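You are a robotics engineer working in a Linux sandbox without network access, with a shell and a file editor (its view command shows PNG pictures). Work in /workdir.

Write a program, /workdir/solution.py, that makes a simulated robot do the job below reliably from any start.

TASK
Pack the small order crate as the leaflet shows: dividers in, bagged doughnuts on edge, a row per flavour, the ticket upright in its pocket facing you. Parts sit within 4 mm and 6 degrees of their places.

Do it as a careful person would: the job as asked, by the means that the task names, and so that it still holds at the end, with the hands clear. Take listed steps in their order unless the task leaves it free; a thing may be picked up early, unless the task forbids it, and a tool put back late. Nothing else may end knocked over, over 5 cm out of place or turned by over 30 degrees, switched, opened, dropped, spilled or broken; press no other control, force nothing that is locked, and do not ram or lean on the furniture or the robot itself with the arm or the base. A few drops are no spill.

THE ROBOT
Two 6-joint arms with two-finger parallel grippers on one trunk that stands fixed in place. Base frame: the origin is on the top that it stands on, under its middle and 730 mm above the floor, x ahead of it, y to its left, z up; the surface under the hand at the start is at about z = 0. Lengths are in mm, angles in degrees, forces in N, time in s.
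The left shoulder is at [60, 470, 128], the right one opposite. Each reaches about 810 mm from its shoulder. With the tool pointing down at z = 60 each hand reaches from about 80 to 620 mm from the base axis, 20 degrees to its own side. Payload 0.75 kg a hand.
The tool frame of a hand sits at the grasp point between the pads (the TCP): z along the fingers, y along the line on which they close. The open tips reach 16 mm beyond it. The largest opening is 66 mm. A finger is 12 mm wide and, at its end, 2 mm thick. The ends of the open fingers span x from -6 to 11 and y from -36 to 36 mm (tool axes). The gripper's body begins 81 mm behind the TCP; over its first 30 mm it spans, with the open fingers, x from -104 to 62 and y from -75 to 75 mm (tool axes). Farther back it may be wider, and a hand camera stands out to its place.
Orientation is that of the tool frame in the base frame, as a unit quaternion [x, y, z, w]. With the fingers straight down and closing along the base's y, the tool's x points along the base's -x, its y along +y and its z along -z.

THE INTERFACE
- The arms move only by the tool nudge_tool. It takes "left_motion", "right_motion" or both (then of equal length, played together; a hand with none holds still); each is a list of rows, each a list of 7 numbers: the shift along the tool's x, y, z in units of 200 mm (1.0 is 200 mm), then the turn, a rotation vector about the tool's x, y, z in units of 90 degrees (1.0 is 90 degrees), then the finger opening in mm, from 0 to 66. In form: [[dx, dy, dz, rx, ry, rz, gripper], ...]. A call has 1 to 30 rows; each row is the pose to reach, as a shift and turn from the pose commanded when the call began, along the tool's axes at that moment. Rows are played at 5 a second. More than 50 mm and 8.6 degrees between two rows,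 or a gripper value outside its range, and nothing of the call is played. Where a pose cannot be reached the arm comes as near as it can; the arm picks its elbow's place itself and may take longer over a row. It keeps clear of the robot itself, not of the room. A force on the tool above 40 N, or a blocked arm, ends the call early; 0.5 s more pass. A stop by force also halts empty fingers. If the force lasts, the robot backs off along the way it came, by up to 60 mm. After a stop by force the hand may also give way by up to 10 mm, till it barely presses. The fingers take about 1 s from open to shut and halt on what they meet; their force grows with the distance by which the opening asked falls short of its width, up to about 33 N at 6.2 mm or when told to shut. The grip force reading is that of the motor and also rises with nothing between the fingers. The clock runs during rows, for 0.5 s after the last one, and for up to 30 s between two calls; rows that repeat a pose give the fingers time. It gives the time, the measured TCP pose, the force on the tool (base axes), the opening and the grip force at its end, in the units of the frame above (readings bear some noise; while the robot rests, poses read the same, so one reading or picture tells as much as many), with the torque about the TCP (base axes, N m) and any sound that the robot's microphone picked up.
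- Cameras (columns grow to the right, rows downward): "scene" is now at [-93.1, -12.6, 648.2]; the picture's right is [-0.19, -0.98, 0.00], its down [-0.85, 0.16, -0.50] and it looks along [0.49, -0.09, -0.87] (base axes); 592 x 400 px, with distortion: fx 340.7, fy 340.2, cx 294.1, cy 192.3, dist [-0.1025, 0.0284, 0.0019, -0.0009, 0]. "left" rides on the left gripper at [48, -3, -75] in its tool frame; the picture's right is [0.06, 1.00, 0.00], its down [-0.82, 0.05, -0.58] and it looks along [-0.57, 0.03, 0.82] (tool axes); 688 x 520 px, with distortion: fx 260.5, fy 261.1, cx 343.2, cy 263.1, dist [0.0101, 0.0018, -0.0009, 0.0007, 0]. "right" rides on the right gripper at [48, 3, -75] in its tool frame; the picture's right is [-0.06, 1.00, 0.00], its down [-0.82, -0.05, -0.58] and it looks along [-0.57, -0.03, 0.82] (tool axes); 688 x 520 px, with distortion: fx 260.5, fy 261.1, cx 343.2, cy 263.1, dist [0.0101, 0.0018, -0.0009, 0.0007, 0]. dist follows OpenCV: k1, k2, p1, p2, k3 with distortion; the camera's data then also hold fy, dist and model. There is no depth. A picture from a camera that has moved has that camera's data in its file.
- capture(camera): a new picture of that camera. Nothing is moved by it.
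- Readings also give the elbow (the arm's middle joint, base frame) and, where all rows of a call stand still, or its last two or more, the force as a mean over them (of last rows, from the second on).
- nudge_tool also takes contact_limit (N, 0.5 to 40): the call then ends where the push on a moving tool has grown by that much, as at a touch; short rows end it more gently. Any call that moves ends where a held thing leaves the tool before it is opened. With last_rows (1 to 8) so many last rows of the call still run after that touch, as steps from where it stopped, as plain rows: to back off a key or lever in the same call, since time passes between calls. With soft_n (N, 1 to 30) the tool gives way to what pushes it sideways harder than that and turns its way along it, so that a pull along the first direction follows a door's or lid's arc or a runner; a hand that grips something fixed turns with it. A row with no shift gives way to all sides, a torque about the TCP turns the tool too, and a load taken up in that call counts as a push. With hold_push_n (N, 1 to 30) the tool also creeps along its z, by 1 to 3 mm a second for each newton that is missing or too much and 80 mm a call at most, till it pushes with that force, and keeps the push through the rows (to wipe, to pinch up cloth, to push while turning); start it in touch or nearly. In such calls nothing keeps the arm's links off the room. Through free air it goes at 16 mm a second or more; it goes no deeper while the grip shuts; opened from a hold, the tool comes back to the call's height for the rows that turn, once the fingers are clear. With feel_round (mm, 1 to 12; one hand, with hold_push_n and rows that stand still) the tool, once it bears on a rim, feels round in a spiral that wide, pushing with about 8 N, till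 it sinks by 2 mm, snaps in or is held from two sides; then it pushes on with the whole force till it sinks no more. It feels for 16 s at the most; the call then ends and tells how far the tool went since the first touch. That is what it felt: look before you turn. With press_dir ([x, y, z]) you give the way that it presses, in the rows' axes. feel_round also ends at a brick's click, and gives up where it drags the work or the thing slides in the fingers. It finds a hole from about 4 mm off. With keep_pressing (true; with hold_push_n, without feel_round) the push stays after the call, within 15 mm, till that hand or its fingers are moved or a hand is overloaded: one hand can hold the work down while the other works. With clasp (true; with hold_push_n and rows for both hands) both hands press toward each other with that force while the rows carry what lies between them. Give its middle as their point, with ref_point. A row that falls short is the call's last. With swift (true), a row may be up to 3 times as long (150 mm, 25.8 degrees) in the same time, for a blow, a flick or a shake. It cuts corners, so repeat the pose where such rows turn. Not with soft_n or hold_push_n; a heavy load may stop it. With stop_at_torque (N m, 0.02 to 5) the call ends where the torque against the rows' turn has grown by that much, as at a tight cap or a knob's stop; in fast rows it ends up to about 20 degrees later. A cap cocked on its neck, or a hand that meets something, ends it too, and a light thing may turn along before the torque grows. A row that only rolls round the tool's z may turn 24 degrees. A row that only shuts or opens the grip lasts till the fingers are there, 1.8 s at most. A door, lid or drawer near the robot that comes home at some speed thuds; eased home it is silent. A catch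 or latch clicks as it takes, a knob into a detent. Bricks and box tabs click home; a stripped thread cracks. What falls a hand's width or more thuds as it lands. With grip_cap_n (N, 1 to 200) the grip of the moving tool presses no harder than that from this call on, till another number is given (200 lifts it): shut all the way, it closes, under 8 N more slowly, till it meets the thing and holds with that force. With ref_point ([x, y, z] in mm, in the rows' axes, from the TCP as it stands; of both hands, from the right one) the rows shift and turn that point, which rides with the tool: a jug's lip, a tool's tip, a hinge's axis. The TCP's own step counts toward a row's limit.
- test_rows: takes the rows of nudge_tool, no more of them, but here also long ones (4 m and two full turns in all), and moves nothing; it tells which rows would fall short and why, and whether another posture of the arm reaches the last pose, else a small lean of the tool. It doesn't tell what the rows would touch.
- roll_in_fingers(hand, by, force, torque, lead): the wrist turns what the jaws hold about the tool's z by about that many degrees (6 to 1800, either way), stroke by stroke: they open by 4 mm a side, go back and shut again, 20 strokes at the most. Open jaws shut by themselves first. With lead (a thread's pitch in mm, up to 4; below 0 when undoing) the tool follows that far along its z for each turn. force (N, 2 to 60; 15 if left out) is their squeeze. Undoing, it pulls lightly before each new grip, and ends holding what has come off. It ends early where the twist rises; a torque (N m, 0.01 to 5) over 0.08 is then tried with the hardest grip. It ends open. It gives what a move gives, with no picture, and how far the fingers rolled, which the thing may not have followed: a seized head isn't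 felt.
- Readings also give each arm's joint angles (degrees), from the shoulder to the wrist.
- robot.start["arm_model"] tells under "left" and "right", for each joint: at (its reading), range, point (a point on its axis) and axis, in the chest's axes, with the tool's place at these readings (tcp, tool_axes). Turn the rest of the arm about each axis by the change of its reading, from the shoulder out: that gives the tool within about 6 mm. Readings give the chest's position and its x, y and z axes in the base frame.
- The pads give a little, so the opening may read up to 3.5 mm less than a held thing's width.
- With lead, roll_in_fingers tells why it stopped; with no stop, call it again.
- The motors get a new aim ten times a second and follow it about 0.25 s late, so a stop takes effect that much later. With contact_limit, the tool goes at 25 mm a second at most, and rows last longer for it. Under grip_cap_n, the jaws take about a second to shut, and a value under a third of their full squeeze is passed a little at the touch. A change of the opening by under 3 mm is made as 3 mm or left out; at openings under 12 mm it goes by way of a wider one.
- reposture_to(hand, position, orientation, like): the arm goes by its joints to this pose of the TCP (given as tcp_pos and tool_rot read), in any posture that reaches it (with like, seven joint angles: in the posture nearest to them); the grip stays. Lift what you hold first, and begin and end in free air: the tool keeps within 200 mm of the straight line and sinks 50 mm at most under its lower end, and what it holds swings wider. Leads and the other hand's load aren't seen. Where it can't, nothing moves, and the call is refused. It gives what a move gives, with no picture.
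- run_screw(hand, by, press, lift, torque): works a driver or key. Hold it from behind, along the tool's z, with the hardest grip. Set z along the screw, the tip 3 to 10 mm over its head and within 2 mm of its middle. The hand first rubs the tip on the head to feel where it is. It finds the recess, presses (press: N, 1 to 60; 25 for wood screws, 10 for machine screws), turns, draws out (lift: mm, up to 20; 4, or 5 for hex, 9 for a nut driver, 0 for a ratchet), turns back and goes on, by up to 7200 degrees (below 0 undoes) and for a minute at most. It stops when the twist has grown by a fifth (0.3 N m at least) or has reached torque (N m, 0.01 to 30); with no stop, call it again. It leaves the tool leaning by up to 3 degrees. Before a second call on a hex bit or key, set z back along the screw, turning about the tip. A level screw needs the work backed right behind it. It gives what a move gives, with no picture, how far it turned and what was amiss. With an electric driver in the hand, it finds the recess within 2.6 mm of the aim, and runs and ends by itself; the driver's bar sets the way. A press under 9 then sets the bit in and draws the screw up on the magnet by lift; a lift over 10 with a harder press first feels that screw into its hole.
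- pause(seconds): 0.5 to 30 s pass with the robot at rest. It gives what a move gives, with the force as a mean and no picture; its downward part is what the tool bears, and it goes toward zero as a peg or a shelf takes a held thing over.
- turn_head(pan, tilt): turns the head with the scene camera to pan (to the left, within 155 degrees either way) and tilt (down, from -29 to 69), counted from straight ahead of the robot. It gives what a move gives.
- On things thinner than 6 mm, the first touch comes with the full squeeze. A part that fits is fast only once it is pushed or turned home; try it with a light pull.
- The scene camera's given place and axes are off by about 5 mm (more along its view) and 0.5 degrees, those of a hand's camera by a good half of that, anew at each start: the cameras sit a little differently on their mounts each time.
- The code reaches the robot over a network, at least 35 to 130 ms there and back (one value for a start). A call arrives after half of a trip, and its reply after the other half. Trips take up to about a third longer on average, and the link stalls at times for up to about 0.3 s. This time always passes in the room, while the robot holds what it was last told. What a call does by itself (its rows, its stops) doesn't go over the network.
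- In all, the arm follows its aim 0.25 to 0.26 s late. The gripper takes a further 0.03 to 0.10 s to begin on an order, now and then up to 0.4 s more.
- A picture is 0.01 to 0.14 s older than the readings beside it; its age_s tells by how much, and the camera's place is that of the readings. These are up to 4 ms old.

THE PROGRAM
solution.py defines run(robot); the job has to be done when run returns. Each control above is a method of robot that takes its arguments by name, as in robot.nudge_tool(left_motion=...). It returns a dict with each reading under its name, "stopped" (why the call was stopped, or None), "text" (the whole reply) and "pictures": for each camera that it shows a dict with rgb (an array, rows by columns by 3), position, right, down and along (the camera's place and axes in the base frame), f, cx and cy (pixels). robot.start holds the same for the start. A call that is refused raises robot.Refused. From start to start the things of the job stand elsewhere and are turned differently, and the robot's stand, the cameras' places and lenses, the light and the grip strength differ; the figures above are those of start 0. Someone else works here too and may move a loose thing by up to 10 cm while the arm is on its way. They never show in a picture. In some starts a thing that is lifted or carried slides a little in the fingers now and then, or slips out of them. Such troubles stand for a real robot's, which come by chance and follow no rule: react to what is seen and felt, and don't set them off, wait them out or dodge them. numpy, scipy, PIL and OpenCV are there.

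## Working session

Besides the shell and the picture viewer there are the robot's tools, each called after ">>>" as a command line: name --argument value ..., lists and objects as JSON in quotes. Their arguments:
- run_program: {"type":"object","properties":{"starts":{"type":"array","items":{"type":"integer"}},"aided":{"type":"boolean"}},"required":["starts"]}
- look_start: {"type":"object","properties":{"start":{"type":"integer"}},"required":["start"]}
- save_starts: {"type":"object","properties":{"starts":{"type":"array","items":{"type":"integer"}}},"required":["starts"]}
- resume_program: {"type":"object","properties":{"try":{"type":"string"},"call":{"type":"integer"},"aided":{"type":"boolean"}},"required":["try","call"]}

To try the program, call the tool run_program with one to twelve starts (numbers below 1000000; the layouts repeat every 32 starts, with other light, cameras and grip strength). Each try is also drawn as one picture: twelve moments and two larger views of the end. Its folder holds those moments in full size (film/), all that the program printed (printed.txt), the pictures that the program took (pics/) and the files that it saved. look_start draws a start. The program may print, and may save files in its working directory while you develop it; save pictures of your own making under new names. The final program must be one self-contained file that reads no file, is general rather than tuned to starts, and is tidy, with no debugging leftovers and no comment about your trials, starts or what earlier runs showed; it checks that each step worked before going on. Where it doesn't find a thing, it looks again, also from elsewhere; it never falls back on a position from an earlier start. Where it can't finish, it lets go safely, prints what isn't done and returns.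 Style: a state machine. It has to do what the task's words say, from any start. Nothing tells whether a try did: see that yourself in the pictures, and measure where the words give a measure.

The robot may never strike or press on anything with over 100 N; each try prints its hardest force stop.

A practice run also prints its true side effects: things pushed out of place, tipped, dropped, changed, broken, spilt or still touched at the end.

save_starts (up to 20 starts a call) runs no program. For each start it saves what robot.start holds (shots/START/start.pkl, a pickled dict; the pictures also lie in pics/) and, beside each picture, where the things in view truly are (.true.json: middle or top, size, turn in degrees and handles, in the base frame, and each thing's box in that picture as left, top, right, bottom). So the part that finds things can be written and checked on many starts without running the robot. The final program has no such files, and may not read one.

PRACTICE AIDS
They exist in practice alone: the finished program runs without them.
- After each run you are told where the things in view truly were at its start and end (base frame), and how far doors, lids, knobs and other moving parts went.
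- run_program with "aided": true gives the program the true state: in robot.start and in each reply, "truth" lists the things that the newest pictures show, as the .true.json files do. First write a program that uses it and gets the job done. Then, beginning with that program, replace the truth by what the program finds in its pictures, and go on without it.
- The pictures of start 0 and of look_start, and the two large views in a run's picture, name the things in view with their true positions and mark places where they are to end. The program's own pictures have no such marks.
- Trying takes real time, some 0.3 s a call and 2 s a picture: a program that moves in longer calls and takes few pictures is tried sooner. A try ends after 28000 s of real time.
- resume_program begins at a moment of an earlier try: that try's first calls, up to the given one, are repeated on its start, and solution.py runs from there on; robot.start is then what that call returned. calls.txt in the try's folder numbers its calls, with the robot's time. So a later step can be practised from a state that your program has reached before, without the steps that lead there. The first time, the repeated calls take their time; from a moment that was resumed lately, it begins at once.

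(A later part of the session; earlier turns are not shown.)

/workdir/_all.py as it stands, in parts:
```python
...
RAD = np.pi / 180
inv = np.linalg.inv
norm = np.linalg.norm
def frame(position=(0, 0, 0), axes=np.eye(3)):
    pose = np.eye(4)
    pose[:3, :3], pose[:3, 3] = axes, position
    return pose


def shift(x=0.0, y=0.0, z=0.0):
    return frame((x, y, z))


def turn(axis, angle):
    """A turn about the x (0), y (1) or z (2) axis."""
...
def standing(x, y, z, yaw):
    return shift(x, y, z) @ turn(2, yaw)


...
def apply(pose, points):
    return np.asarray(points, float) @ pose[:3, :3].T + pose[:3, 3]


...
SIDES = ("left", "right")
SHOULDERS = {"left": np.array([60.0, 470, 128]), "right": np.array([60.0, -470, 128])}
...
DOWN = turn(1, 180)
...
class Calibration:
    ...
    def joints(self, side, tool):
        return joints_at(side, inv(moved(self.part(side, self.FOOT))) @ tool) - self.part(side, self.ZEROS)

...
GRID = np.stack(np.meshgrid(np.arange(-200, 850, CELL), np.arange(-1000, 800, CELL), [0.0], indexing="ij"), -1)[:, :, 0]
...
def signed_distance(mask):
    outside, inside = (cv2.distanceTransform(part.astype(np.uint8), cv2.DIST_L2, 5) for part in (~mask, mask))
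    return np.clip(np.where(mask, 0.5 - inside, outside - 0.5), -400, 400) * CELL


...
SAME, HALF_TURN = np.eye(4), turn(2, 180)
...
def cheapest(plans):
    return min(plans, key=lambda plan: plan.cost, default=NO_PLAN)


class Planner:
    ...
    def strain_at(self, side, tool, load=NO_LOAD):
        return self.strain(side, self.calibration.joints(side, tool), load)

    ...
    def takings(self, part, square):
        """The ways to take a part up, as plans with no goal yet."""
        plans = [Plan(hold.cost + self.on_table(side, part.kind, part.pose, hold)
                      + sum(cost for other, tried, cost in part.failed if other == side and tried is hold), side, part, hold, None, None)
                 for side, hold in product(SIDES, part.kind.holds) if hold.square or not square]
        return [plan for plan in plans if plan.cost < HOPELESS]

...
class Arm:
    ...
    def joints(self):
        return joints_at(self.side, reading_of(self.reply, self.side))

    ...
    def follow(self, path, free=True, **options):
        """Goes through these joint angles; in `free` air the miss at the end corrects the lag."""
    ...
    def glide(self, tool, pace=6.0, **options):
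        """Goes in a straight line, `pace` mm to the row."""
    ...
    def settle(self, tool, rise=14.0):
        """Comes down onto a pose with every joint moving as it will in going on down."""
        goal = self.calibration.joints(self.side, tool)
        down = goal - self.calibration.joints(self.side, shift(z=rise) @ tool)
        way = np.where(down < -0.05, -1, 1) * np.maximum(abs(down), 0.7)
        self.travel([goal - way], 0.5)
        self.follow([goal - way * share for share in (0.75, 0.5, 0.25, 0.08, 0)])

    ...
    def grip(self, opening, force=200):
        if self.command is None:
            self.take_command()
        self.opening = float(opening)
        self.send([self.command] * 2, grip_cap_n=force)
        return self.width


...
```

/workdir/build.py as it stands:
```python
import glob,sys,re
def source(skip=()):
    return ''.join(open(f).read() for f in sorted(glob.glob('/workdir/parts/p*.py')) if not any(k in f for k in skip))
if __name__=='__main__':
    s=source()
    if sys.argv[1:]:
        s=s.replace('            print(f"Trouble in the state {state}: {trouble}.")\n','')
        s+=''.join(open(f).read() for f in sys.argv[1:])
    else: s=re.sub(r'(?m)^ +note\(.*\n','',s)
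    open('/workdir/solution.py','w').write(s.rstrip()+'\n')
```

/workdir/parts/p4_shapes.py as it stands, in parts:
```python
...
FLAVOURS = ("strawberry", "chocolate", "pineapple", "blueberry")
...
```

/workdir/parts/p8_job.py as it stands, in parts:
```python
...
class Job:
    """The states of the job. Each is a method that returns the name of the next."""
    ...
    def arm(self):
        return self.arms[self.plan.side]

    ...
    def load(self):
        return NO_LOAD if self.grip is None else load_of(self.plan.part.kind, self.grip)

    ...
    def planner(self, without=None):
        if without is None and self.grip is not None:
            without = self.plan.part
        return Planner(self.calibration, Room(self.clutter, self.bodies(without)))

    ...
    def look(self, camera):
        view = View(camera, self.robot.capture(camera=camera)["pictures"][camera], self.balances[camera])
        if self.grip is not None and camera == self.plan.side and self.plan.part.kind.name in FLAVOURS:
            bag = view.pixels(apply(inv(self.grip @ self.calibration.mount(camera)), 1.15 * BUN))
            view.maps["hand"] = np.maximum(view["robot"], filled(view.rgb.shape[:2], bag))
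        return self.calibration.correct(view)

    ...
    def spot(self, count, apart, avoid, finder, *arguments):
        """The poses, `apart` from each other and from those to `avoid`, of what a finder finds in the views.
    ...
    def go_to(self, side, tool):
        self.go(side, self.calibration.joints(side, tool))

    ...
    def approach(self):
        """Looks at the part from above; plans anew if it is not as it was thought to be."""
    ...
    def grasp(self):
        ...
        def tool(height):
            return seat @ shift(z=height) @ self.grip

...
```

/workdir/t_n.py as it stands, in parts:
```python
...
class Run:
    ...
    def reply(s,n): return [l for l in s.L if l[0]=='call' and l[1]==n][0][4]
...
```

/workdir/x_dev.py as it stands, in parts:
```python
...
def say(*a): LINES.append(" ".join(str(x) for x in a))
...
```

>>> run_program --starts '[2,8,16]' --aided true

```text
start 2: the program ran to its end; ended at 995 s after 389 calls; force stops 0; side effects: none; picture: runs/029_start2/film.png
truly, at the start (base frame, mm): small order crate middle [332.0, -70.0, 37.0], turned -90.0 degrees; sealed strawberry doughnut middle [271.0, 135.0, 40.0], turned -90.0 degrees; sealed strawberry doughnut middle [449.0, 333.0, 36.0], turned -73.0 degrees; sealed strawberry doughnut middle [158.0, -27.0, 36.0], turned 91.0 degrees; sealed chocolate doughnut middle [217.0, 349.0, 36.0], turned -54.0 degrees; sealed chocolate doughnut middle [143.0, 179.0, 36.0], turned -136.0 degrees; sealed chocolate doughnut middle [195.0, -384.0, 36.0], turned -150.0 degrees; sealed pineapple doughnut middle [563.0, 194.0, 36.0], turned 13.0 degrees; sealed pineapple doughnut middle [139.0, -264.0, 36.0], turned 44.0 degrees; sealed pineapple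 doughnut middle [466.0, -257.0, 36.0], turned -78.0 degrees; crate divider middle [302.0, -476.0, 46.0], turned -91.0 degrees; crate divider middle [301.0, -516.0, 46.0], turned -91.0 degrees; order ticket middle [302.0, 357.0, 39.0], turned -79.0 degrees; sealed blueberry doughnut middle [328.0, 135.0, 40.0], turned -90.0 degrees; sealed blueberry doughnut middle [385.0, -359.0, 40.0], turned -90.0 degrees; ribbed steel tray middle [328.0, 177.0, 8.0], turned -90.0 degrees
truly, at the end (base frame, mm): small order crate middle [332.0, -70.0, 37.0], turned -90.0 degrees; sealed strawberry doughnut middle [262.0, 128.0, 33.0], turned 177.0 degrees; sealed strawberry doughnut middle [469.0, 134.0, 21.0], turned -118.0 degrees; sealed strawberry doughnut middle [269.0, 14.0, 40.0], turned 90.0 degrees; sealed chocolate doughnut middle [217.0, 349.0, 36.0], turned -54.0 degrees; sealed chocolate doughnut middle [269.0, -68.0, 40.0], turned -90.0 degrees; sealed chocolate doughnut middle [384.0, -70.0, 40.0], turned 90.0 degrees; sealed pineapple doughnut middle [568.0, 195.0, 36.0], turned 20.0 degrees; sealed pineapple doughnut middle [139.0, -264.0, 36.0], turned 44.0 degrees; sealed pineapple doughnut middle [466.0, -257.0, 36.0], turned -78.0 degrees; crate divider middle [328.0, -111.0, 42.0], turned -90.0 degrees; crate divider middle [329.0, -28.0, 42.0], turned -90.0 degrees; order ticket middle [302.0, 357.0, 39.0], turned -79.0 degrees; sealed blueberry doughnut middle [328.0, 135.0, 40.0], turned -90.0 degrees; ribbed steel tray middle [328.0, 177.0, 8.0], turned -90.0 degrees; ribbed steel tray middle [328.0, -317.0, 8.0], turned -90.0 degrees
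110 dropped on purpose strawberry [([262.0, 128.0, 33.0], 177.0, 92)]
170 dropped on purpose strawberry [([262.0, 128.0, 33.0], 177.0, 92), ([469.0, 134.0, 21.0], -118.0, 90)]
182 the strawberry is no strawberry [([262.0, 128.0, 33.0], 177.0, 92), ([469.0, 134.0, 21.0], -118.0, 90)]
194 the strawberry is no strawberry [([262.0, 128.0, 33.0], 177.0, 92), ([469.0, 134.0, 21.0], -118.0, 90)]
206 the strawberry is no strawberry [([262.0, 128.0, 33.0], 177.0, 92), ([469.0, 134.0, 21.0], -118.0, 90)]
218 the strawberry is no strawberry [([262.0, 128.0, 33.0], 177.0, 92), ([469.0, 134.0, 21.0], -118.0, 90)]
230 the strawberry is no strawberry [([262.0, 128.0, 33.0], 177.0, 92), ([469.0, 134.0, 21.0], -118.0, 90)]
242 the strawberry is no strawberry [([262.0, 128.0, 33.0], 177.0, 92), ([469.0, 134.0, 21.0], -118.0, 90)]
256 the strawberry is no strawberry [([262.0, 128.0, 33.0], 177.0, 92), ([469.0, 134.0, 21.0], -118.0, 90)]
268 the strawberry is no strawberry [([262.0, 128.0, 33.0], 177.0, 92), ([469.0, 134.0, 21.0], -118.0, 90)]
282 the strawberry is no strawberry [([262.0, 128.0, 33.0], 177.0, 92), ([469.0, 134.0, 21.0], -118.0, 90)]
294 the strawberry is no strawberry [([262.0, 128.0, 33.0], 177.0, 92), ([469.0, 134.0, 21.0], -118.0, 90)]
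306 the strawberry is no strawberry [([262.0, 128.0, 33.0], 177.0, 92), ([469.0, 134.0, 21.0], -118.0, 90)]
318 the strawberry is no strawberry [([262.0, 128.0, 33.0], 177.0, 92), ([469.0, 134.0, 21.0], -118.0, 90)]
330 the strawberry is no strawberry [([262.0, 128.0, 33.0], 177.0, 92), ([469.0, 134.0, 21.0], -118.0, 90)]
1.0/0 1.0/0 2.8/0 59.5/0 116.5/0 3.3/0 55.5/0 1.7/0 172.9/46 172.4/12 131.6/12 446.7/11
cpu 334

start 8: the program ran to its end; ended at 960 s after 410 calls; force stops 0; side effects: oc chocolate is still touched; picture: runs/029_start8/film.png
truly, at the start (base frame, mm): small order crate middle [300.0, -71.0, 37.0], turned -85.0 degrees; sealed strawberry doughnut middle [453.0, -75.0, 36.0], turned 91.0 degrees; sealed strawberry doughnut middle [474.0, 364.0, 36.0], turned 104.0 degrees; sealed strawberry doughnut middle [78.0, -221.0, 36.0], turned 141.0 degrees; sealed chocolate doughnut middle [131.0, 74.0, 36.0], turned -54.0 degrees; sealed chocolate doughnut middle [275.0, 418.0, 36.0], turned 45.0 degrees; sealed chocolate doughnut middle [189.0, -374.0, 36.0], turned 149.0 degrees; sealed pineapple doughnut middle [486.0, 201.0, 36.0], turned -61.0 degrees; sealed pineapple doughnut middle [271.0, -275.0, 40.0], turned -90.0 degrees; sealed pineapple doughnut middle [328.0, -359.0, 40.0], turned -90.0 degrees; crate divider middle [372.0, -461.0, 46.0], turned -76.0 degrees; crate divider middle [382.0, -500.0, 46.0], turned -76.0 degrees; order ticket middle [262.0, 319.0, 39.0], turned -88.0 degrees; piston middle [448.0, 500.0, 62.0], turned -90.0 degrees; return spring middle [378.0, 500.0, 15.0], turned -90.0 degrees; plunger knob middle [316.0, 500.0, 15.0], turned -90.0 degrees
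truly, at the end (base frame, mm): small order crate middle [299.0, -71.0, 37.0], turned -84.0 degrees; sealed strawberry doughnut middle [280.0, 7.0, 33.0], turned 6.0 degrees; sealed strawberry doughnut middle [488.0, 195.0, 21.0], turned 74.0 degrees; sealed strawberry doughnut middle [221.0, 5.0, 42.0], turned -85.0 degrees; sealed chocolate doughnut middle [5.0, 98.0, 36.0], turned -78.0 degrees; sealed chocolate doughnut middle [345.0, 15.0, 40.0], turned 74.0 degrees; sealed chocolate doughnut middle [181.0, -385.0, 37.0], turned 103.0 degrees; sealed pineapple doughnut middle [593.0, 211.0, 21.0], turned -91.0 degrees; sealed pineapple doughnut middle [360.0, -149.0, 40.0], turned 95.0 degrees; sealed pineapple doughnut middle [319.0, -308.0, 32.0], turned 3.0 degrees; crate divider middle [301.0, -112.0, 42.0], turned -84.0 degrees; crate divider middle [292.0, -31.0, 42.0], turned -84.0 degrees; order ticket middle [262.0, 319.0, 39.0], turned -88.0 degrees; piston middle [448.0, 500.0, 62.0], turned -90.0 degrees; pump barrel middle [448.0, 580.0, 38.0], turned -90.0 degrees; return spring middle [378.0, 500.0, 15.0], turned -90.0 degrees
93 the strawberry is no strawberry []
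150 dropped on purpose strawberry [([488.0, 195.0, 21.0], 74.0, 90)]
178 dropped on purpose strawberry [([280.0, 8.0, 33.0], 6.0, 90), ([488.0, 195.0, 21.0], 74.0, 90), ([221.0, 5.0, 42.0], -86.0, 18)]
207 dropped on purpose chocolate []
237 dropped on purpose chocolate [([5.0, 98.0, 36.0], -78.0, 90)]
265 dropped on purpose chocolate [([5.0, 98.0, 36.0], -78.0, 90)]
292 dropped on purpose chocolate [([5.0, 98.0, 36.0], -78.0, 90), ([181.0, -386.0, 37.0], 104.0, 34)]
350 dropped on purpose pineapple [([593.0, 211.0, 21.0], -91.0, 90), ([319.0, -308.0, 32.0], 3.0, 94)]
362 the pineapple is not pineapple [([593.0, 211.0, 21.0], -91.0, 90), ([319.0, -308.0, 32.0], 3.0, 94)]
374 the pineapple is not pineapple [([593.0, 211.0, 21.0], -91.0, 90), ([319.0, -308.0, 32.0], 3.0, 94)]
386 the pineapple is not pineapple [([593.0, 211.0, 21.0], -91.0, 90), ([319.0, -308.0, 32.0], 3.0, 94)]
398 the pineapple is not pineapple [([593.0, 211.0, 21.0], -91.0, 90), ([319.0, -308.0, 32.0], 3.0, 94)]
410 the pineapple is not pineapple [([593.0, 211.0, 21.0], -91.0, 90), ([319.0, -308.0, 32.0], 3.0, 94)]
1.4/0 1.5/0 9.5/18 10.2/90 64.6/90 140.7/22 99.5/22 80.7/22 113.0/1 56.0/1 1.5/1 404.2/4
cpu 285

start 16: the program ran to its end; ended at 1158 s after 523 calls; force stops 0; side effects: none; picture: runs/029_start16/film.png
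truly, at the start (base frame, mm): small order crate middle [336.0, -32.0, 37.0], turned -88.0 degrees; sealed strawberry doughnut middle [492.0, 238.0, 36.0], turned -97.0 degrees; sealed strawberry doughnut middle [143.0, 17.0, 36.0], turned 69.0 degrees; sealed strawberry doughnut middle [141.0, -164.0, 36.0], turned 161.0 degrees; sealed chocolate doughnut middle [475.0, 340.0, 36.0], turned -56.0 degrees; sealed chocolate doughnut middle [385.0, 185.0, 40.0], turned -90.0 degrees; sealed chocolate doughnut middle [222.0, -465.0, 36.0], turned 105.0 degrees; sealed pineapple doughnut middle [175.0, 244.0, 36.0], turned 126.0 degrees; sealed pineapple doughnut middle [177.0, -86.0, 36.0], turned 3.0 degrees; sealed pineapple doughnut middle [157.0, -254.0, 36.0], turned 7.0 degrees; crate divider middle [425.0, -417.0, 46.0], turned -88.0 degrees; crate divider middle [427.0, -457.0, 46.0], turned -88.0 degrees; order ticket middle [309.0, 406.0, 39.0], turned -102.0 degrees; sealed blueberry doughnut middle [385.0, -309.0, 40.0], turned -90.0 degrees; sealed blueberry doughnut middle [328.0, 185.0, 40.0], turned -90.0 degrees; divider holder middle [426.0, -437.0, 13.0], turned -88.0 degrees
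truly, at the end (base frame, mm): small order crate middle [336.0, -32.0, 37.0], turned -89.0 degrees; sealed strawberry doughnut middle [467.0, 19.0, 21.0], turned -98.0 degrees; sealed strawberry doughnut middle [343.0, 50.0, 33.0], turned -89.0 degrees; sealed strawberry doughnut middle [286.0, 47.0, 39.0], turned -179.0 degrees; sealed chocolate doughnut middle [468.0, 127.0, 21.0], turned 57.0 degrees; sealed chocolate doughnut middle [277.0, -34.0, 40.0], turned -89.0 degrees; sealed chocolate doughnut middle [213.0, -535.0, 21.0], turned 146.0 degrees; sealed pineapple doughnut middle [175.0, 244.0, 36.0], turned 126.0 degrees; sealed pineapple doughnut middle [77.0, -155.0, 21.0], turned -160.0 degrees; sealed pineapple doughnut middle [275.0, -114.0, 40.0], turned -88.0 degrees; crate divider middle [332.0, 9.0, 42.0], turned -89.0 degrees; crate divider middle [334.0, -73.0, 42.0], turned 91.0 degrees; order ticket middle [309.0, 406.0, 39.0], turned -102.0 degrees; piston middle [448.0, 550.0, 62.0], turned -90.0 degrees; divider holder middle [426.0, -438.0, 13.0], turned -88.0 degrees; return spring middle [378.0, 550.0, 15.0], turned -90.0 degrees
109 dropped on purpose strawberry [([456.0, 101.0, 37.0], -175.0, 90)]
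166 the right arm was st strawberry [([456.0, 101.0, 37.0], -175.0, 90)]
195 dropped on purpose strawberry [([456.0, 101.0, 37.0], -175.0, 90), ([344.0, 50.0, 33.0], -89.0, 58), ([287.0, 46.0, 39.0], -179.0, 90)]
222 dropped on purpose chocolate []
251 dropped on purpose chocolate [([468.0, 127.0, 21.0], 57.0, 90)]
278 dropped on purpose chocolate [([468.0, 127.0, 21.0], 57.0, 90)]
305 dropped on purpose chocolate [([468.0, 127.0, 21.0], 57.0, 90)]
361 dropped on purpose chocolate [([468.0, 127.0, 21.0], 57.0, 90), ([213.0, -535.0, 21.0], 146.0, 90)]
389 dropped on purpose pineapple [([77.0, -155.0, 21.0], -160.0, 90)]
415 dropped on purpose pineapple [([77.0, -155.0, 21.0], -160.0, 90)]
441 dropped on purpose pineapple [([77.0, -155.0, 21.0], -160.0, 90)]
470 dropped on purpose pineapple [([77.0, -155.0, 21.0], -160.0, 90)]
496 the right arm was st pineapple [([77.0, -155.0, 21.0], -160.0, 90)]
523 dropped on purpose pineapple [([77.0, -155.0, 21.0], -160.0, 90)]
0.9/0 1.2/0 12.3/90 13.5/59 45.5/59 1.9/0 55.5/0 112.5/0 2.9/1 59.0/1 115.9/1 454.9/13
cpu 303
```

```bash
cd /workdir; export OMP_NUM_THREADS=1 OPENBLAS_NUM_THREADS=1; grep -l "left the tool\|left the fing" runs/0{12,13,14,15,16,26,28}*/notes.txt; python - <<'EOF'
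import pickle,glob,numpy as np
for d in sorted(glob.glob('runs/0*')):
    if not 11<=int(d[5:8])<=28 or 17<=int(d[5:8])<=25: continue
    try: L=[l for l in pickle.load(open(d+'/log.pkl','rb')) if l[0]=='call']
    except Exception: continue
    g=None
    for i,l in enumerate(L):
        r=l[4]
        if l[3].get('grip_cap_n')==4: g=(l[1],r['time_s'],r['left_tcp_pos'],r['right_tcp_pos'])
        if r.get('stopped') and 'force' not in r['stopped'] and 'push' not in r['stopped'] and 'touch' not in r['stopped']:
            s='left' if 'left hand' in r['stopped'] else 'right'
            print(d,l[1],r['time_s'],r['stopped'][:110],r[s+'_tcp_pos'],'| grasp',g[:2],g[2 if s=='left' else 3],[(x[1],x[4].get('time_s'),x[4].get(s+'_tcp_pos')) for x in L[i-2:i]], r.get('sound'))
EOF
```

```text
runs/013_start1/notes.txt
runs/016_start18/notes.txt
runs/026_start10/notes.txt
runs/026_start11/notes.txt
runs/013_start1 612 1559.3 stopped in row 7 (left hand): the held thing left the tool; the commanded pose is now the measured one [160.6, -13.3, 175.1] | grasp (610, 1554.3) [161.3, -14.4, 70.8] [(610, 1554.3, [161.3, -14.4, 70.8]), (611, 1556.7, [161.2, -14.2, 102.4])] None
runs/016_start18 346 643.0 stopped in row 10 (right hand): the held thing left the tool; the commanded pose is now the measured one [281.3, -184.6, 171.3] | grasp (341, 629.2) [470.8, -310.4, 67.9] [(344, 633.7, [470.6, -310.0, 170.8]), (345, 640.4, [324.5, -200.0, 172.2])] None
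runs/026_start10 273 564.7 stopped in row 6 (right hand): the held thing left the tool; the commanded pose is now the measured one [219.6, -223.5, 96.2] | grasp (271, 562.7) [220.4, -223.1, 69.9] [(271, 562.7, [220.4, -223.1, 69.9]), (272, None, None)] None
runs/026_start11 241 514.8 stopped in row 7 (left hand): the held thing left the tool; the commanded pose is now the measured one [199.0, 330.2, 170.2] | grasp (238, 510.1) [200.5, 328.3, 66.5] [(239, None, None), (240, 512.6, [200.5, 329.1, 100.6])] Nonegrep: runs/014*/notes.txt: No such file or directory
```

```bash
cd /workdir && cat > x_scoop.py <<'EOF'
RND = np.random.default_rng(int(time.time()))
MID = np.array([7.6, 0, 16.5])
VARIANTS = {"a": (28, 19, 3, 18, 2), "b": (28, 18, 3, 14, 0), "c": (24, 19, 3, 16, 0), "d": (32, 18, 3, 18, 0)}
def _run(robot):
    job, st = Job(robot), "start"
    while st != "choose": st = getattr(job, st)()
    D = [p for p in job.parts if p.kind.name in FLAVOURS[:3]]
    pl = job.planner()
    S = signed_distance(pl.room.heights > 0)
    stretch = np.minimum(*(abs(norm((GRID - SHOULDERS[s])[..., :2], axis=-1) - 380) for s in SIDES))
    k = np.unravel_index(np.argmax(np.minimum(S, 110) - stretch / 4), S.shape); spot = GRID[k]
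    s = min(SIDES, key=lambda s: abs(norm((spot - SHOULDERS[s])[:2]) - 380)); arm = job.arms[s]
    plan = cheapest(w for p in D for w in pl.takings(p, True) if w.side == s)
    job.plan = plan._replace(goal=standing(*spot[:2], 36, 0)); p = plan.part; name = p.kind.name
    say("spot", spot, S[k], s, name)
    while job.approach() != "grasp": pass
    job.grasp()
    goal = min((shift(*spot[:2], 42) @ turn(2, yaw) @ turn(0, 35) for yaw in range(0, 360, 30)), key=lambda g: job.planner().strain_at(s, g @ job.grip))
    job.go_to(s, shift(z=80) @ goal @ job.grip); arm.glide(goal @ job.grip); job.look(s)
    def tr(): return min([t for t in robot.truth if name in t["name"]], key=lambda t: norm(np.array(t["centre"][:2]) - arm.tool[:2, 3]))
    off = (arm.tool @ inv(job.grip))[:3, 3] - tr()["centre"]; say("off", off)
    arm.grip(66); job.grip = None; job.parts.remove(p); arm.glide(arm.tool @ shift(z=-80))
    for trial in range(44):
        job.look(s); t = tr()
        if t["centre"][2] > 24: say("not flat", t["centre"], t["tilt"]); break
        v = "abcd"[trial % 4]; roll, r0, press, fwd, zb = VARIANTS[v]
        dy, dz = RND.choice((-3, 0, 3)), RND.choice((-3, 0, 3))
        def at(C, y, z, spin): return C @ shift(0, y - 33 * np.cos(roll * RAD), z - 33 * np.sin(roll * RAD)) @ turn(0, roll) @ DOWN @ spin @ frame(-MID)
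        pl = job.planner()
        ways = [(standing(*(t["centre"] + off)[:2], off[2], t["yaw"] + d) @ shift(0, dy, dz), spin, d) for d in (0, 90, 180, 270) for spin in (SAME, HALF_TURN)]
        C, spin, d = min(ways, key=lambda w: sum(pl.strain_at(s, at(w[0], r0, z, w[1])) for z in (38, 100)) + 3 * RND.random())
        ze = zb + 66 * np.sin(roll * RAD)
        arm.opening = 66; w = 0; extra = ""
        try:
            job.go_to(s, at(C, r0, 100, spin))
            arm.settle(at(C, r0, 50, spin)); A0 = apply(inv(C) @ arm.tool, MID + (0, 33 * spin[0, 0], 0))
            arm.glide(at(C, r0, 41 - press, spin), 2, free=False); A1 = apply(inv(C) @ arm.tool, MID + (0, 33 * spin[0, 0], 0))
            arm.glide(at(C, r0 + fwd, ze, spin), 2, free=False); A2 = apply(inv(C) @ arm.tool, MID + (0, 33 * spin[0, 0], 0))
            F = C[:3, :3].T @ arm.reply[s + "_ft_force"]
            w0 = arm.grip(0, 6)
            arm.glide(shift(z=30) @ arm.tool, 4, free=False); w = arm.width
            job.look(s); u = tr()
            extra = "A %s %s %s F %s w %.1f %.1f tilt %s rel %s" % (A0[1:], A1[1:], A2[1:], F, w0, w, u["tilt"], apply(inv(arm.tool), u["centre"] + off) * (1, spin[0, 0], 1))
            if w > 30:
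                back = arm.tool; back[:2, 3] += spot[:2] - (u["centre"] + off)[:2]
                arm.glide(back, 8); arm.glide(shift(z=-26) @ back, 4, free=False)
        except Trouble as e: extra += " " + str(e)[30:110]
        say("T", v, "dy", dy, "dz", dz, "d", d, "OK" if w > 30 else "--", extra)
        arm.grip(66); arm.glide(shift(z=40) @ arm.tool @ shift(z=-40), 8)
EOF
python build.py x_dev.py x_scoop.py
```

```text
(no output)
```

>>> run_program --starts '[2]' --aided true

```text
start 2: the program ran to its end; ended at 1260 s after 570 calls; force stops 0; side effects: oc strawberry on the floor; picture: runs/030_start2/film.png
truly, at the start (base frame, mm): small order crate middle [332.0, -70.0, 37.0], turned -90.0 degrees; sealed strawberry doughnut middle [271.0, 135.0, 40.0], turned -90.0 degrees; sealed strawberry doughnut middle [449.0, 333.0, 36.0], turned -73.0 degrees; sealed strawberry doughnut middle [158.0, -27.0, 36.0], turned 91.0 degrees; sealed chocolate doughnut middle [217.0, 349.0, 36.0], turned -54.0 degrees; sealed chocolate doughnut middle [143.0, 179.0, 36.0], turned -136.0 degrees; sealed chocolate doughnut middle [195.0, -384.0, 36.0], turned -150.0 degrees; sealed pineapple doughnut middle [563.0, 194.0, 36.0], turned 13.0 degrees; sealed pineapple doughnut middle [139.0, -264.0, 36.0], turned 44.0 degrees; sealed pineapple doughnut middle [466.0, -257.0, 36.0], turned -78.0 degrees; crate divider middle [302.0, -476.0, 46.0], turned -91.0 degrees; crate divider middle [301.0, -516.0, 46.0], turned -91.0 degrees; order ticket middle [302.0, 357.0, 39.0], turned -79.0 degrees; sealed blueberry doughnut middle [328.0, 135.0, 40.0], turned -90.0 degrees; sealed blueberry doughnut middle [385.0, -359.0, 40.0], turned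 -90.0 degrees; ribbed steel tray middle [328.0, 177.0, 8.0], turned -90.0 degrees
truly, at the end (base frame, mm): small order crate middle [332.0, -70.0, 37.0], turned -90.0 degrees; sealed strawberry doughnut middle [271.0, 135.0, 40.0], turned -90.0 degrees; sealed strawberry doughnut middle [449.0, 333.0, 36.0], turned -73.0 degrees; sealed strawberry doughnut middle [-240.0, -585.0, -709.0], turned 128.0 degrees; sealed chocolate doughnut middle [217.0, 349.0, 36.0], turned -54.0 degrees; sealed chocolate doughnut middle [143.0, 179.0, 36.0], turned -136.0 degrees; sealed chocolate doughnut middle [195.0, -384.0, 36.0], turned -150.0 degrees; sealed pineapple doughnut middle [563.0, 194.0, 36.0], turned 13.0 degrees; sealed pineapple doughnut middle [147.0, -272.0, 36.0], turned 22.0 degrees; sealed pineapple doughnut middle [466.0, -257.0, 36.0], turned -78.0 degrees; crate divider middle [302.0, -476.0, 46.0], turned -91.0 degrees; crate divider middle [301.0, -516.0, 46.0], turned -91.0 degrees; order ticket middle [302.0, 357.0, 39.0], turned -79.0 degrees; filling nozzle middle [273.0, 580.0, 42.0], turned -90.0 degrees; ticket holder middle [302.0, 357.0, 12.0], turned -79.0 degrees; nozzle nut middle [243.0, 505.0, 8.0], turned -90.0 degrees
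448.3/1 365.5/1 122.0/0 134.9/0 167.3/0 280.2/46 310.5/46 347.6/46 172.3/68 172.4/12 131.6/12 446.7/11
cpu 36
```

```bash
cd /workdir && grep -E "^(T |spot|off|not flat|Trace)" runs/030_start2/notes.txt | cut -c1-200; tail -3 runs/030_start2/notes.txt | cut -c1-200
```

```text
spot [  60. -155.    0.] 105.375984 right strawberry
off [ 0.   0.7 -1.3]
T a dy 0 dz -3 d 0 OK A [19.1 49.2] [20.4 42.8] [37.5 34.7] F [-0.3 -2.6 12.1] w 55.2 54.4 tilt 59 rel [ 8.4 -1.9 -0.7]
T b dy 3 dz -3 d 0 OK A [16.9 49.5] [19.7 42.9] [29.6 34.3] F [-6.  -5.6 22.9] w 54.8 54.2 tilt 60 rel [ 9.7 -1.7 -2.1]
T c dy 0 dz 0 d 0 OK A [19.2 49.8] [19.7 39.7] [36.  27.9] F [ 0.5 -0.1  1.8] w 56.0 54.0 tilt 55 rel [ 8.  -2.6 -0.1]
T d dy -3 dz 0 d 180 -- A [16.9 50. ] [17.7 39.3] [35.2 39.2] F [-2.  -3.1  5.6] w 55.0 17.0 tilt 90 rel [ 7.4  0.2 55.9]
T a dy 3 dz 0 d 180 -- A [18.4 48.7] [19.5 39.3] [40.1 38.2] F [-0.8  0.8 13.3] w 63.2 28.8 tilt 90 rel [ 9.4  1.3 51.9]
T b dy 3 dz 0 d 90 --  pped: stopped in row 6 (right hand): the held thing left the tool; the commanded
T c dy -3 dz 0 d 180 OK A [18.9 50.1] [21.6 39.5] [34.7 26.7] F [-1.2 -0.6  0.7] w 53.2 52.2 tilt 129 rel [11.1  0.4 -4.3]
T d dy -3 dz 0 d 180 --  pped: stopped in row 7 (right hand): the held thing left the tool; the commanded
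T a dy -3 dz 0 d 90 --  pped: stopped in row 6 (right hand): the held thing left the tool; the commanded
T b dy -3 dz 3 d 90 --  pped: stopped in row 4 (right hand): the held thing left the tool; the commanded
T c dy -3 dz 3 d 90 --  pped: stopped in row 7 (right hand): the held thing left the tool; the commanded
T d dy 0 dz 3 d 0 --  pped: stopped in row 4 (right hand): the held thing left the tool; the commanded
T a dy 3 dz -3 d 0 OK A [19.6 49.4] [21.5 42.6] [36.4 35.6] F [ 1.4 -0.3  0.3] w 56.6 56.2 tilt 62 rel [ 8.  -2.6  3.3]
T b dy -3 dz 3 d 90 --  pped: stopped in row 5 (right hand): the held thing left the tool; the commanded
T c dy -3 dz 3 d 270 --  pped: stopped in row 6 (right hand): the held thing left the tool; the commanded
T d dy 0 dz -3 d 0 OK A [16.9 49.9] [19.5 42.7] [36.7 39. ] F [-0.4 -2.2 16.4] w 61.2 30.8 tilt 90 rel [ 8.4 -0.2 48.5]
T a dy 3 dz 0 d 180 -- A [19.  50.8] [19.4 38.9] [34.  39.2] F [-2.5 -4.1  8.2] w 49.8 17.0 tilt 90 rel [ 5.5  1.8 58.7]
T b dy -3 dz -3 d 270 --  pped: stopped in row 7 (right hand): the held thing left the tool; the commanded
T c dy -3 dz 3 d 180 OK A [18.7 50.8] [18.8 37. ] [35.  26.3] F [-0.2 -0.5  1.9] w 56.6 54.0 tilt 127 rel [8.1 1.5 3.9]
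T d dy 3 dz 3 d 180 -- A [16.8 49.7] [17.6 38.1] [35.  36.6] F [-1.9 -2.6  3.6] w 48.4 17.2 tilt 90 rel [ 2.3 -0.2 58.5]
T a dy -3 dz -3 d 180 OK A [18.7 49.9] [20.8 42.6] [37. 36.] F [-2.5 -1.6  0.1] w 56.8 56.4 tilt 118 rel [7.5 1.1 5.1]
T b dy 3 dz -3 d 180 OK A [19. 56.] [18.3 42.1] [34.6 42.7] F [ 2.8  1.3 23.5] w 64.6 32.8 tilt 90 rel [ 6.8 -0.3 52.3]
T c dy 3 dz 3 d 90 --  pped: stopped in row 5 (right hand): the held thing left the tool; the commanded
T d dy 0 dz 0 d 180 --  pped: stopped in row 7 (right hand): the held thing left the tool; the commanded
T a dy 3 dz 3 d 90 --  pped: stopped in row 4 (right hand): the held thing left the tool; the commanded
T b dy 0 dz 3 d 180 OK A [18.3 49.4] [18.5 38.1] [36.5 36. ] F [ 1.5  0.  20.4] w 64.8 34.4 tilt 111 rel [18.6 11.9 51.5]
T c dy 3 dz 0 d 180 OK A [19.  50.5] [20.1 40.1] [38.4 37. ] F [ 1.5 -1.1 30.6] w 39.6 39.6 tilt 149 rel [ 19.5   1.  -11.1]
T d dy 3 dz -3 d 90 --  pped: stopped in row 7 (right hand): the held thing left the tool; the commanded
T a dy 3 dz 3 d 90 --  pped: stopped in row 4 (right hand): the held thing left the tool; the commanded
T b dy 3 dz 0 d 90 --  pped: stopped in row 7 (right hand): the held thing left the tool; the commanded
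T c dy 0 dz 0 d 90 OK A [18.4 49.8] [18.6 39.3] [35.5 35.6] F [-1.6 -0.9 11.1] w 61.2 42.8 tilt 90 rel [ 8.9  3.1 25.7]
T d dy -3 dz -3 d 270 OK A [18.2 49.9] [20.  42.6] [37.5 38.6] F [ 3.5 -4.9  8. ] w 52.8 42.0 tilt 90 rel [ 8.3  3.  17.6]
T a dy -3 dz 0 d 180 --  pped: stopped in row 5 (right hand): the held thing left the tool; the commanded
T b dy -3 dz 3 d 90 --  pped: stopped in row 4 (right hand): the held thing left the tool; the commanded
T c dy 3 dz -3 d 180 OK A [19.5 50.1] [19.8 42.2] [35.7 37.9] F [ 0.4  0.6 14.8] w 63.2 42.0 tilt 145 rel [10.4  4.9 26. ]
T d dy -3 dz -3 d 90 OK A [18.  50.2] [18. 42.] [37.  41.1] F [ 1.1 -1.1  6.5] w 52.4 41.8 tilt 90 rel [ 8.1  3.7 28.3]
T a dy -3 dz 0 d 90 --  pped: stopped in row 5 (right hand): the held thing left the tool; the commanded
T b dy -3 dz 0 d 90 --  pped: stopped in row 7 (right hand): the held thing left the tool; the commanded
T c dy 0 dz 0 d 270 --  pped: stopped in row 6 (right hand): the held thing left the tool; the commanded
T d dy -3 dz 3 d 90 --  pped: stopped in row 4 (right hand): the held thing left the tool; the commanded
T a dy -3 dz 0 d 90 --  pped: stopped in row 6 (right hand): the held thing left the tool; the commanded
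T b dy 3 dz 0 d 180 --  pped: stopped in row 5 (right hand): the held thing left the tool; the commanded
T c dy 0 dz 0 d 270 OK A [18.6 49.6] [19.5 39.3] [34.7 26.1] F [-0.6  0.5  1.4] w 53.4 53.2 tilt 90 rel [ 9.1  1.2 -4. ] re
T d dy 0 dz 0 d 270 OK A [16.1 53.2] [12.7 48.3] [16.9 47.8] F [ -3.4 -25.9  29.3] w 66.0 32.2 tilt 93 rel [ 279.  -648.6  512.5] re
T c dy 0 dz 0 d 270 OK A [18.6 49.6] [19.5 39.3] [34.7 26.1] F [-0.6  0.5  1.4] w 53.4 53.2 tilt 90 rel [ 9.1  1.2 -4. ] re
  reply nudge_tool {'heard': 'thud'}
T d dy 0 dz 0 d 270 OK A [16.1 53.2] [12.7 48.3] [16.9 47.8] F [ -3.4 -25.9  29.3] w 66.0 32.2 tilt 93 rel [ 279.  -648.6  512.5] re
```

```bash
cd /workdir && python - <<'EOF'
s=open('x_scoop.py').read()
s=s[:s.index("    for trial in range(44):")]
s=s.replace('VARIANTS = {"a": (28, 19, 3, 18, 2), "b": (28, 18, 3, 14, 0), "c": (24, 19, 3, 16, 0), "d": (32, 18, 3, 18, 0)}',
 'VARIANTS = {"a": (24, 19, 3, 28), "b": (20, 20, 3, 28), "c": (24, 18, 6, 22), "d": (16, 21, 3, 30)}')
s=s.replace("np.minimum(S, 110) - stretch / 4","np.minimum(S, 110) - stretch / 4 - 99 * (GRID[..., 0] < 110)")
s+='''    home = spot.copy()
    for trial in range(32):
        arm.opening = 66
        job.go_to(s, min((shift(*home[:2], 130) @ turn(2, yaw) @ DOWN for yaw in range(0, 360, 90)), key=lambda T: job.planner().strain_at(s, T)))
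        job.look(s); t = tr()
        if t["centre"][2] > 24 or norm(t["centre"][:2] - spot[:2]) > 110: say("not flat", t["centre"], t["tilt"]); break
        home = np.array(t["centre"])
        v = "abcd"[trial % 4]; roll, r0, press, fwd = VARIANTS[v]
        dy = RND.choice((-3, 0, 3))
        def at(C, y, z, spin): return C @ shift(0, y - 33 * np.cos(roll * RAD), z - 33 * np.sin(roll * RAD)) @ turn(0, roll) @ DOWN @ spin @ frame(-MID)
        pl = job.planner()
        ways = [(standing(*(t["centre"] + off)[:2], off[2], t["yaw"] + d) @ shift(0, dy, 0), spin, d) for d in (0, 90, 180, 270) for spin in (SAME, HALF_TURN)]
        C, spin, d = min(ways, key=lambda w: sum(pl.strain_at(s, at(w[0], r0, z, w[1])) for z in (38, 100)) + 3 * RND.random() + w[0][:2, 1] @ (home - spot)[:2] / 15)
        w = 0; extra = ""
        def A(): return apply(inv(C) @ arm.tool, MID + (0, 33 * spin[0, 0], 0))[1:]
        try:
            job.go_to(s, at(C, r0, 100, spin))
            arm.settle(at(C, r0, 48, spin))
            ys = np.r_[[0] * 6, np.linspace(0, fwd, 15), [fwd] * 6]
            arm.follow([job.calibration.joints(s, at(C, r0 + y, 48, spin)) for y in ys], free=False, hold_push_n=press, press_dir=(-arm.command[2, :3]).tolist())
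            arm.command = None; extra = "A %s F %s" % (A(), C[:3, :3].T @ arm.reply[s + "_ft_force"])
            extra += " w %.1f" % arm.grip(0, 6); extra += " %.1f" % arm.grip(0, 6)
            arm.glide(shift(z=30) @ arm.tool, 4, free=False); w = arm.width
            job.look(s); u = tr()
            extra += " %.1f tilt %s rel %s" % (w, u["tilt"], apply(inv(arm.tool), u["centre"] + off) * (1, spin[0, 0], 1))
            if w > 35:
                back = arm.tool; back[:2, 3] += spot[:2] - (u["centre"] + off)[:2]
                arm.glide(back, 8); arm.glide(shift(z=-20) @ back, 4, free=False); home = spot.copy()
        except Trouble as e: extra += " " + str(e)[45:100]
        say("T", v, "dy", dy, "d", d % 180, "OK" if w > 35 else "--", extra)
        arm.grip(66); arm.glide(shift(z=20) @ arm.tool @ shift(z=-50), 8)
'''
open('x_scoop.py','w').write(s)
EOF
python build.py x_dev.py x_scoop.py
```

```text
(no output)
```

>>> run_program --starts '[2,8]' --aided true

```text
start 2: the program ran to its end; ended at 465 s after 209 calls; force stops 0; side effects: none; picture: runs/031_start2/film.png
truly, at the start (base frame, mm): small order crate middle [332.0, -70.0, 37.0], turned -90.0 degrees; sealed strawberry doughnut middle [271.0, 135.0, 40.0], turned -90.0 degrees; sealed strawberry doughnut middle [449.0, 333.0, 36.0], turned -73.0 degrees; sealed strawberry doughnut middle [158.0, -27.0, 36.0], turned 91.0 degrees; sealed chocolate doughnut middle [217.0, 349.0, 36.0], turned -54.0 degrees; sealed chocolate doughnut middle [143.0, 179.0, 36.0], turned -136.0 degrees; sealed chocolate doughnut middle [195.0, -384.0, 36.0], turned -150.0 degrees; sealed pineapple doughnut middle [563.0, 194.0, 36.0], turned 13.0 degrees; sealed pineapple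 doughnut middle [139.0, -264.0, 36.0], turned 44.0 degrees; sealed pineapple doughnut middle [466.0, -257.0, 36.0], turned -78.0 degrees; crate divider middle [302.0, -476.0, 46.0], turned -91.0 degrees; crate divider middle [301.0, -516.0, 46.0], turned -91.0 degrees; order ticket middle [302.0, 357.0, 39.0], turned -79.0 degrees; sealed blueberry doughnut middle [328.0, 135.0, 40.0], turned -90.0 degrees; sealed blueberry doughnut middle [385.0, -359.0, 40.0], turned -90.0 degrees; ribbed steel tray middle [328.0, 177.0, 8.0], turned -90.0 degrees
truly, at the end (base frame, mm): small order crate middle [332.0, -70.0, 37.0], turned -90.0 degrees; sealed strawberry doughnut middle [271.0, 135.0, 40.0], turned -90.0 degrees; sealed strawberry doughnut middle [449.0, 333.0, 36.0], turned -73.0 degrees; sealed strawberry doughnut middle [529.0, -432.0, 36.0], turned 9.0 degrees; sealed chocolate doughnut middle [217.0, 349.0, 36.0], turned -54.0 degrees; sealed chocolate doughnut middle [143.0, 179.0, 36.0], turned -136.0 degrees; sealed chocolate doughnut middle [195.0, -384.0, 36.0], turned -150.0 degrees; sealed pineapple doughnut middle [563.0, 194.0, 36.0], turned 13.0 degrees; sealed pineapple doughnut middle [139.0, -264.0, 36.0], turned 44.0 degrees; sealed pineapple doughnut middle [466.0, -257.0, 36.0], turned -78.0 degrees; crate divider middle [302.0, -476.0, 46.0], turned -91.0 degrees; crate divider middle [301.0, -516.0, 46.0], turned -91.0 degrees; order ticket middle [302.0, 357.0, 39.0], turned -79.0 degrees; sealed blueberry doughnut middle [385.0, -359.0, 40.0], turned -90.0 degrees; divider holder middle [302.0, -496.0, 13.0], turned -91.0 degrees; ribbed steel tray middle [328.0, -317.0, 8.0], turned -90.0 degrees
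448.3/1 365.5/1 122.0/0 134.9/0 167.3/0 280.2/46 310.5/46 347.6/46 172.9/46 172.4/12 131.6/12 446.7/11
cpu 34

start 8: the program ran to its end; ended at 278 s after 116 calls; force stops 0; side effects: oc strawberry is still touched; picture: runs/031_start8/film.png
truly, at the start (base frame, mm): small order crate middle [300.0, -71.0, 37.0], turned -85.0 degrees; sealed strawberry doughnut middle [453.0, -75.0, 36.0], turned 91.0 degrees; sealed strawberry doughnut middle [474.0, 364.0, 36.0], turned 104.0 degrees; sealed strawberry doughnut middle [78.0, -221.0, 36.0], turned 141.0 degrees; sealed chocolate doughnut middle [131.0, 74.0, 36.0], turned -54.0 degrees; sealed chocolate doughnut middle [275.0, 418.0, 36.0], turned 45.0 degrees; sealed chocolate doughnut middle [189.0, -374.0, 36.0], turned 149.0 degrees; sealed pineapple doughnut middle [486.0, 201.0, 36.0], turned -61.0 degrees; sealed pineapple doughnut middle [271.0, -275.0, 40.0], turned -90.0 degrees; sealed pineapple doughnut middle [328.0, -359.0, 40.0], turned -90.0 degrees; crate divider middle [372.0, -461.0, 46.0], turned -76.0 degrees; crate divider middle [382.0, -500.0, 46.0], turned -76.0 degrees; order ticket middle [262.0, 319.0, 39.0], turned -88.0 degrees; piston middle [448.0, 500.0, 62.0], turned -90.0 degrees; return spring middle [378.0, 500.0, 15.0], turned -90.0 degrees; plunger knob middle [316.0, 500.0, 15.0], turned -90.0 degrees
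truly, at the end (base frame, mm): small order crate middle [300.0, -71.0, 37.0], turned -85.0 degrees; sealed strawberry doughnut middle [453.0, -75.0, 36.0], turned 91.0 degrees; sealed strawberry doughnut middle [474.0, 364.0, 36.0], turned 104.0 degrees; sealed strawberry doughnut middle [46.0, -82.0, 27.0], turned 21.0 degrees; sealed chocolate doughnut middle [131.0, 74.0, 36.0], turned -54.0 degrees; sealed chocolate doughnut middle [275.0, 418.0, 36.0], turned 45.0 degrees; sealed chocolate doughnut middle [189.0, -374.0, 36.0], turned 149.0 degrees; sealed pineapple doughnut middle [486.0, 201.0, 36.0], turned -61.0 degrees; sealed pineapple doughnut middle [271.0, -275.0, 40.0], turned -90.0 degrees; sealed pineapple doughnut middle [328.0, -359.0, 40.0], turned -90.0 degrees; crate divider middle [372.0, -461.0, 46.0], turned -76.0 degrees; crate divider middle [382.0, -500.0, 46.0], turned -76.0 degrees; order ticket middle [262.0, 319.0, 39.0], turned -88.0 degrees; filling nozzle middle [273.0, 580.0, 42.0], turned -90.0 degrees; sealed blueberry doughnut middle [328.0, 135.0, 40.0], turned -90.0 degrees; nozzle nut middle [243.0, 505.0, 8.0], turned -90.0 degrees
                        ^^^^^^^^^^^^^^^^^^^^^^^^^^^^^^^^^^^^^^^^^^^^^^^^^^^
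  File "solution.py", line 1683, in call
    r = getattr(s._r, name)(**kw); s.n += 1
           ~~~~~~~~~~~~^^
Refused: it found no way there; nothing moved

438.3/9 355.7/9 206.8/81 185.1/4 140.7/4 185.5/31 220.3/31 262.9/31 118.5/5 125.4/5 154.6/5 406.1/3
cpu 30
```

```bash
cd /workdir && for d in $(ls -d runs/* | tail -2); do echo $d; grep -E "^(spot|off|not flat|Trace)" $d/notes.txt | cut -c1-200; grep "^T " $d/notes.txt | sort | cut -c1-150; grep reply $d/notes.txt | cut -c1-200 | sort | uniq -c | sort -rn | head -3; done
```

```text
runs/031_start2
spot [ 530. -450.    0.] 110.375984 right strawberry
off [-1.6 -3.4  2.3]
not flat [529.0, -432.0, 36.0] 0
T a dy 0 d 0 -- A [46.  36.3] F [-3.4 -2.2  5.7] w 65.4 65.2 n row 4 (right hand): the held thing left the tool; the
T a dy 0 d 90 -- A [50.  37.5] F [ 0.4 -5.1  3.4] w 65.0 65.0 n row 4 (right hand): the held thing left the tool; the
T a dy 3 d 0 -- A [48.7 34.6] F [-1.5 -0.2  3.7] w 58.0 56.8 n row 4 (right hand): the held thing left the tool; the
T b dy -3 d 0 OK A [48.6 22.6] F [ 2.6 -0.5  1.1] w 40.8 40.8 40.8 tilt 26 rel [ 17.1  -1.4 -11.8]
T b dy 3 d 0 -- A [46.1 36.3] F [ 3.3 -1.5  5.5] w 65.2 65.0 n row 4 (right hand): the held thing left the tool; the
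T b dy 3 d 0 -- A [46.3 36.4] F [ 2.8 -1.3  2.7] w 65.2 65.0 n row 4 (right hand): the held thing left the tool; the
T c dy -3 d 0 -- A [40.5 25.5] F [-0.9  0.4  1.8] w 55.2 55.2 n row 5 (right hand): the held thing left the tool; the
T c dy 3 d 0 OK A [37.6 24.8] F [-1.1 -0.9  7.2] w 56.0 56.0 54.2 tilt 127 rel [ 3.9  1.1 -0.5]
T c dy 3 d 90 -- A [43.6 37.3] F [-0.5 -4.   7.9] w 65.4 65.2 n row 4 (right hand): the held thing left the tool; the
T d dy -3 d 0 OK A [51.7 16.1] F [ 1.1 -1.3  8.2] w 40.0 40.0 40.0 tilt 22 rel [ 11.9  -2.3 -15.1]
T d dy 3 d 0 -- A [50.9 34.9] F [-2.3 -2.   3.6] w 64.4 64.0 n row 4 (right hand): the held thing left the tool; the
T d dy 3 d 90 -- A [53.  35.7] F [ 0.7 -4.1  4.7] w 64.2 64.0 n row 4 (right hand): the held thing left the tool; the
      8   reply nudge_tool {'stopped in row 4 (right hand)': 'the held thing left the tool; the commanded pose is now the measured one'}
      1   reply nudge_tool {'stopped in row 5 (right hand)': 'the held thing left the tool; the commanded pose is now the measured one'}
runs/031_start8
spot [ 110. -100.    0.] 87.422485 right strawberry
off [-1.6  1.5  0.1]
T a dy 0 d 90 -- A [47.3 29.1] F [ 1.1 -0.7  0.4] w 60.9 60.9 n row 4 (right hand): the held thing left the tool; the
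T a dy 3 d 90 -- A [44.5 39.9] F [ 1.3 -3.3  6.6] w 65.5 65.1 n row 4 (right hand): the held thing left the tool; the
T b dy 3 d 0 -- A [48.3 39.1] F [-1.6 -2.7  4.5] w 65.5 65.5 n row 4 (right hand): the held thing left the tool; the
T b dy 3 d 90 --  reach, approached as far as the arm can: row 16 (row 16
T c dy 3 d 0 -- A [41.6 40.1] F [-2.7 -3.6  6.2] w 65.5 65.5 n row 4 (right hand): the held thing left the tool; the
T d dy 3 d 90 -- A [48.8 37.9] F [ 1.7 -3.1  4.7] w 64.8 64.8 n row 4 (right hand): the held thing left the tool; the
      5   reply nudge_tool {'stopped in row 4 (right hand)': 'the held thing left the tool; the commanded pose is now the measured one'}
      1   reply nudge_tool {'right hand out of reach, approached as far as the arm can': "row 16 (row 16: the arm would meet the robot's body; short by 0.0 mm and 0.0 degrees)"}
      1                                          like=list(self.reply[f"{self.side}_joint angles"]))
```

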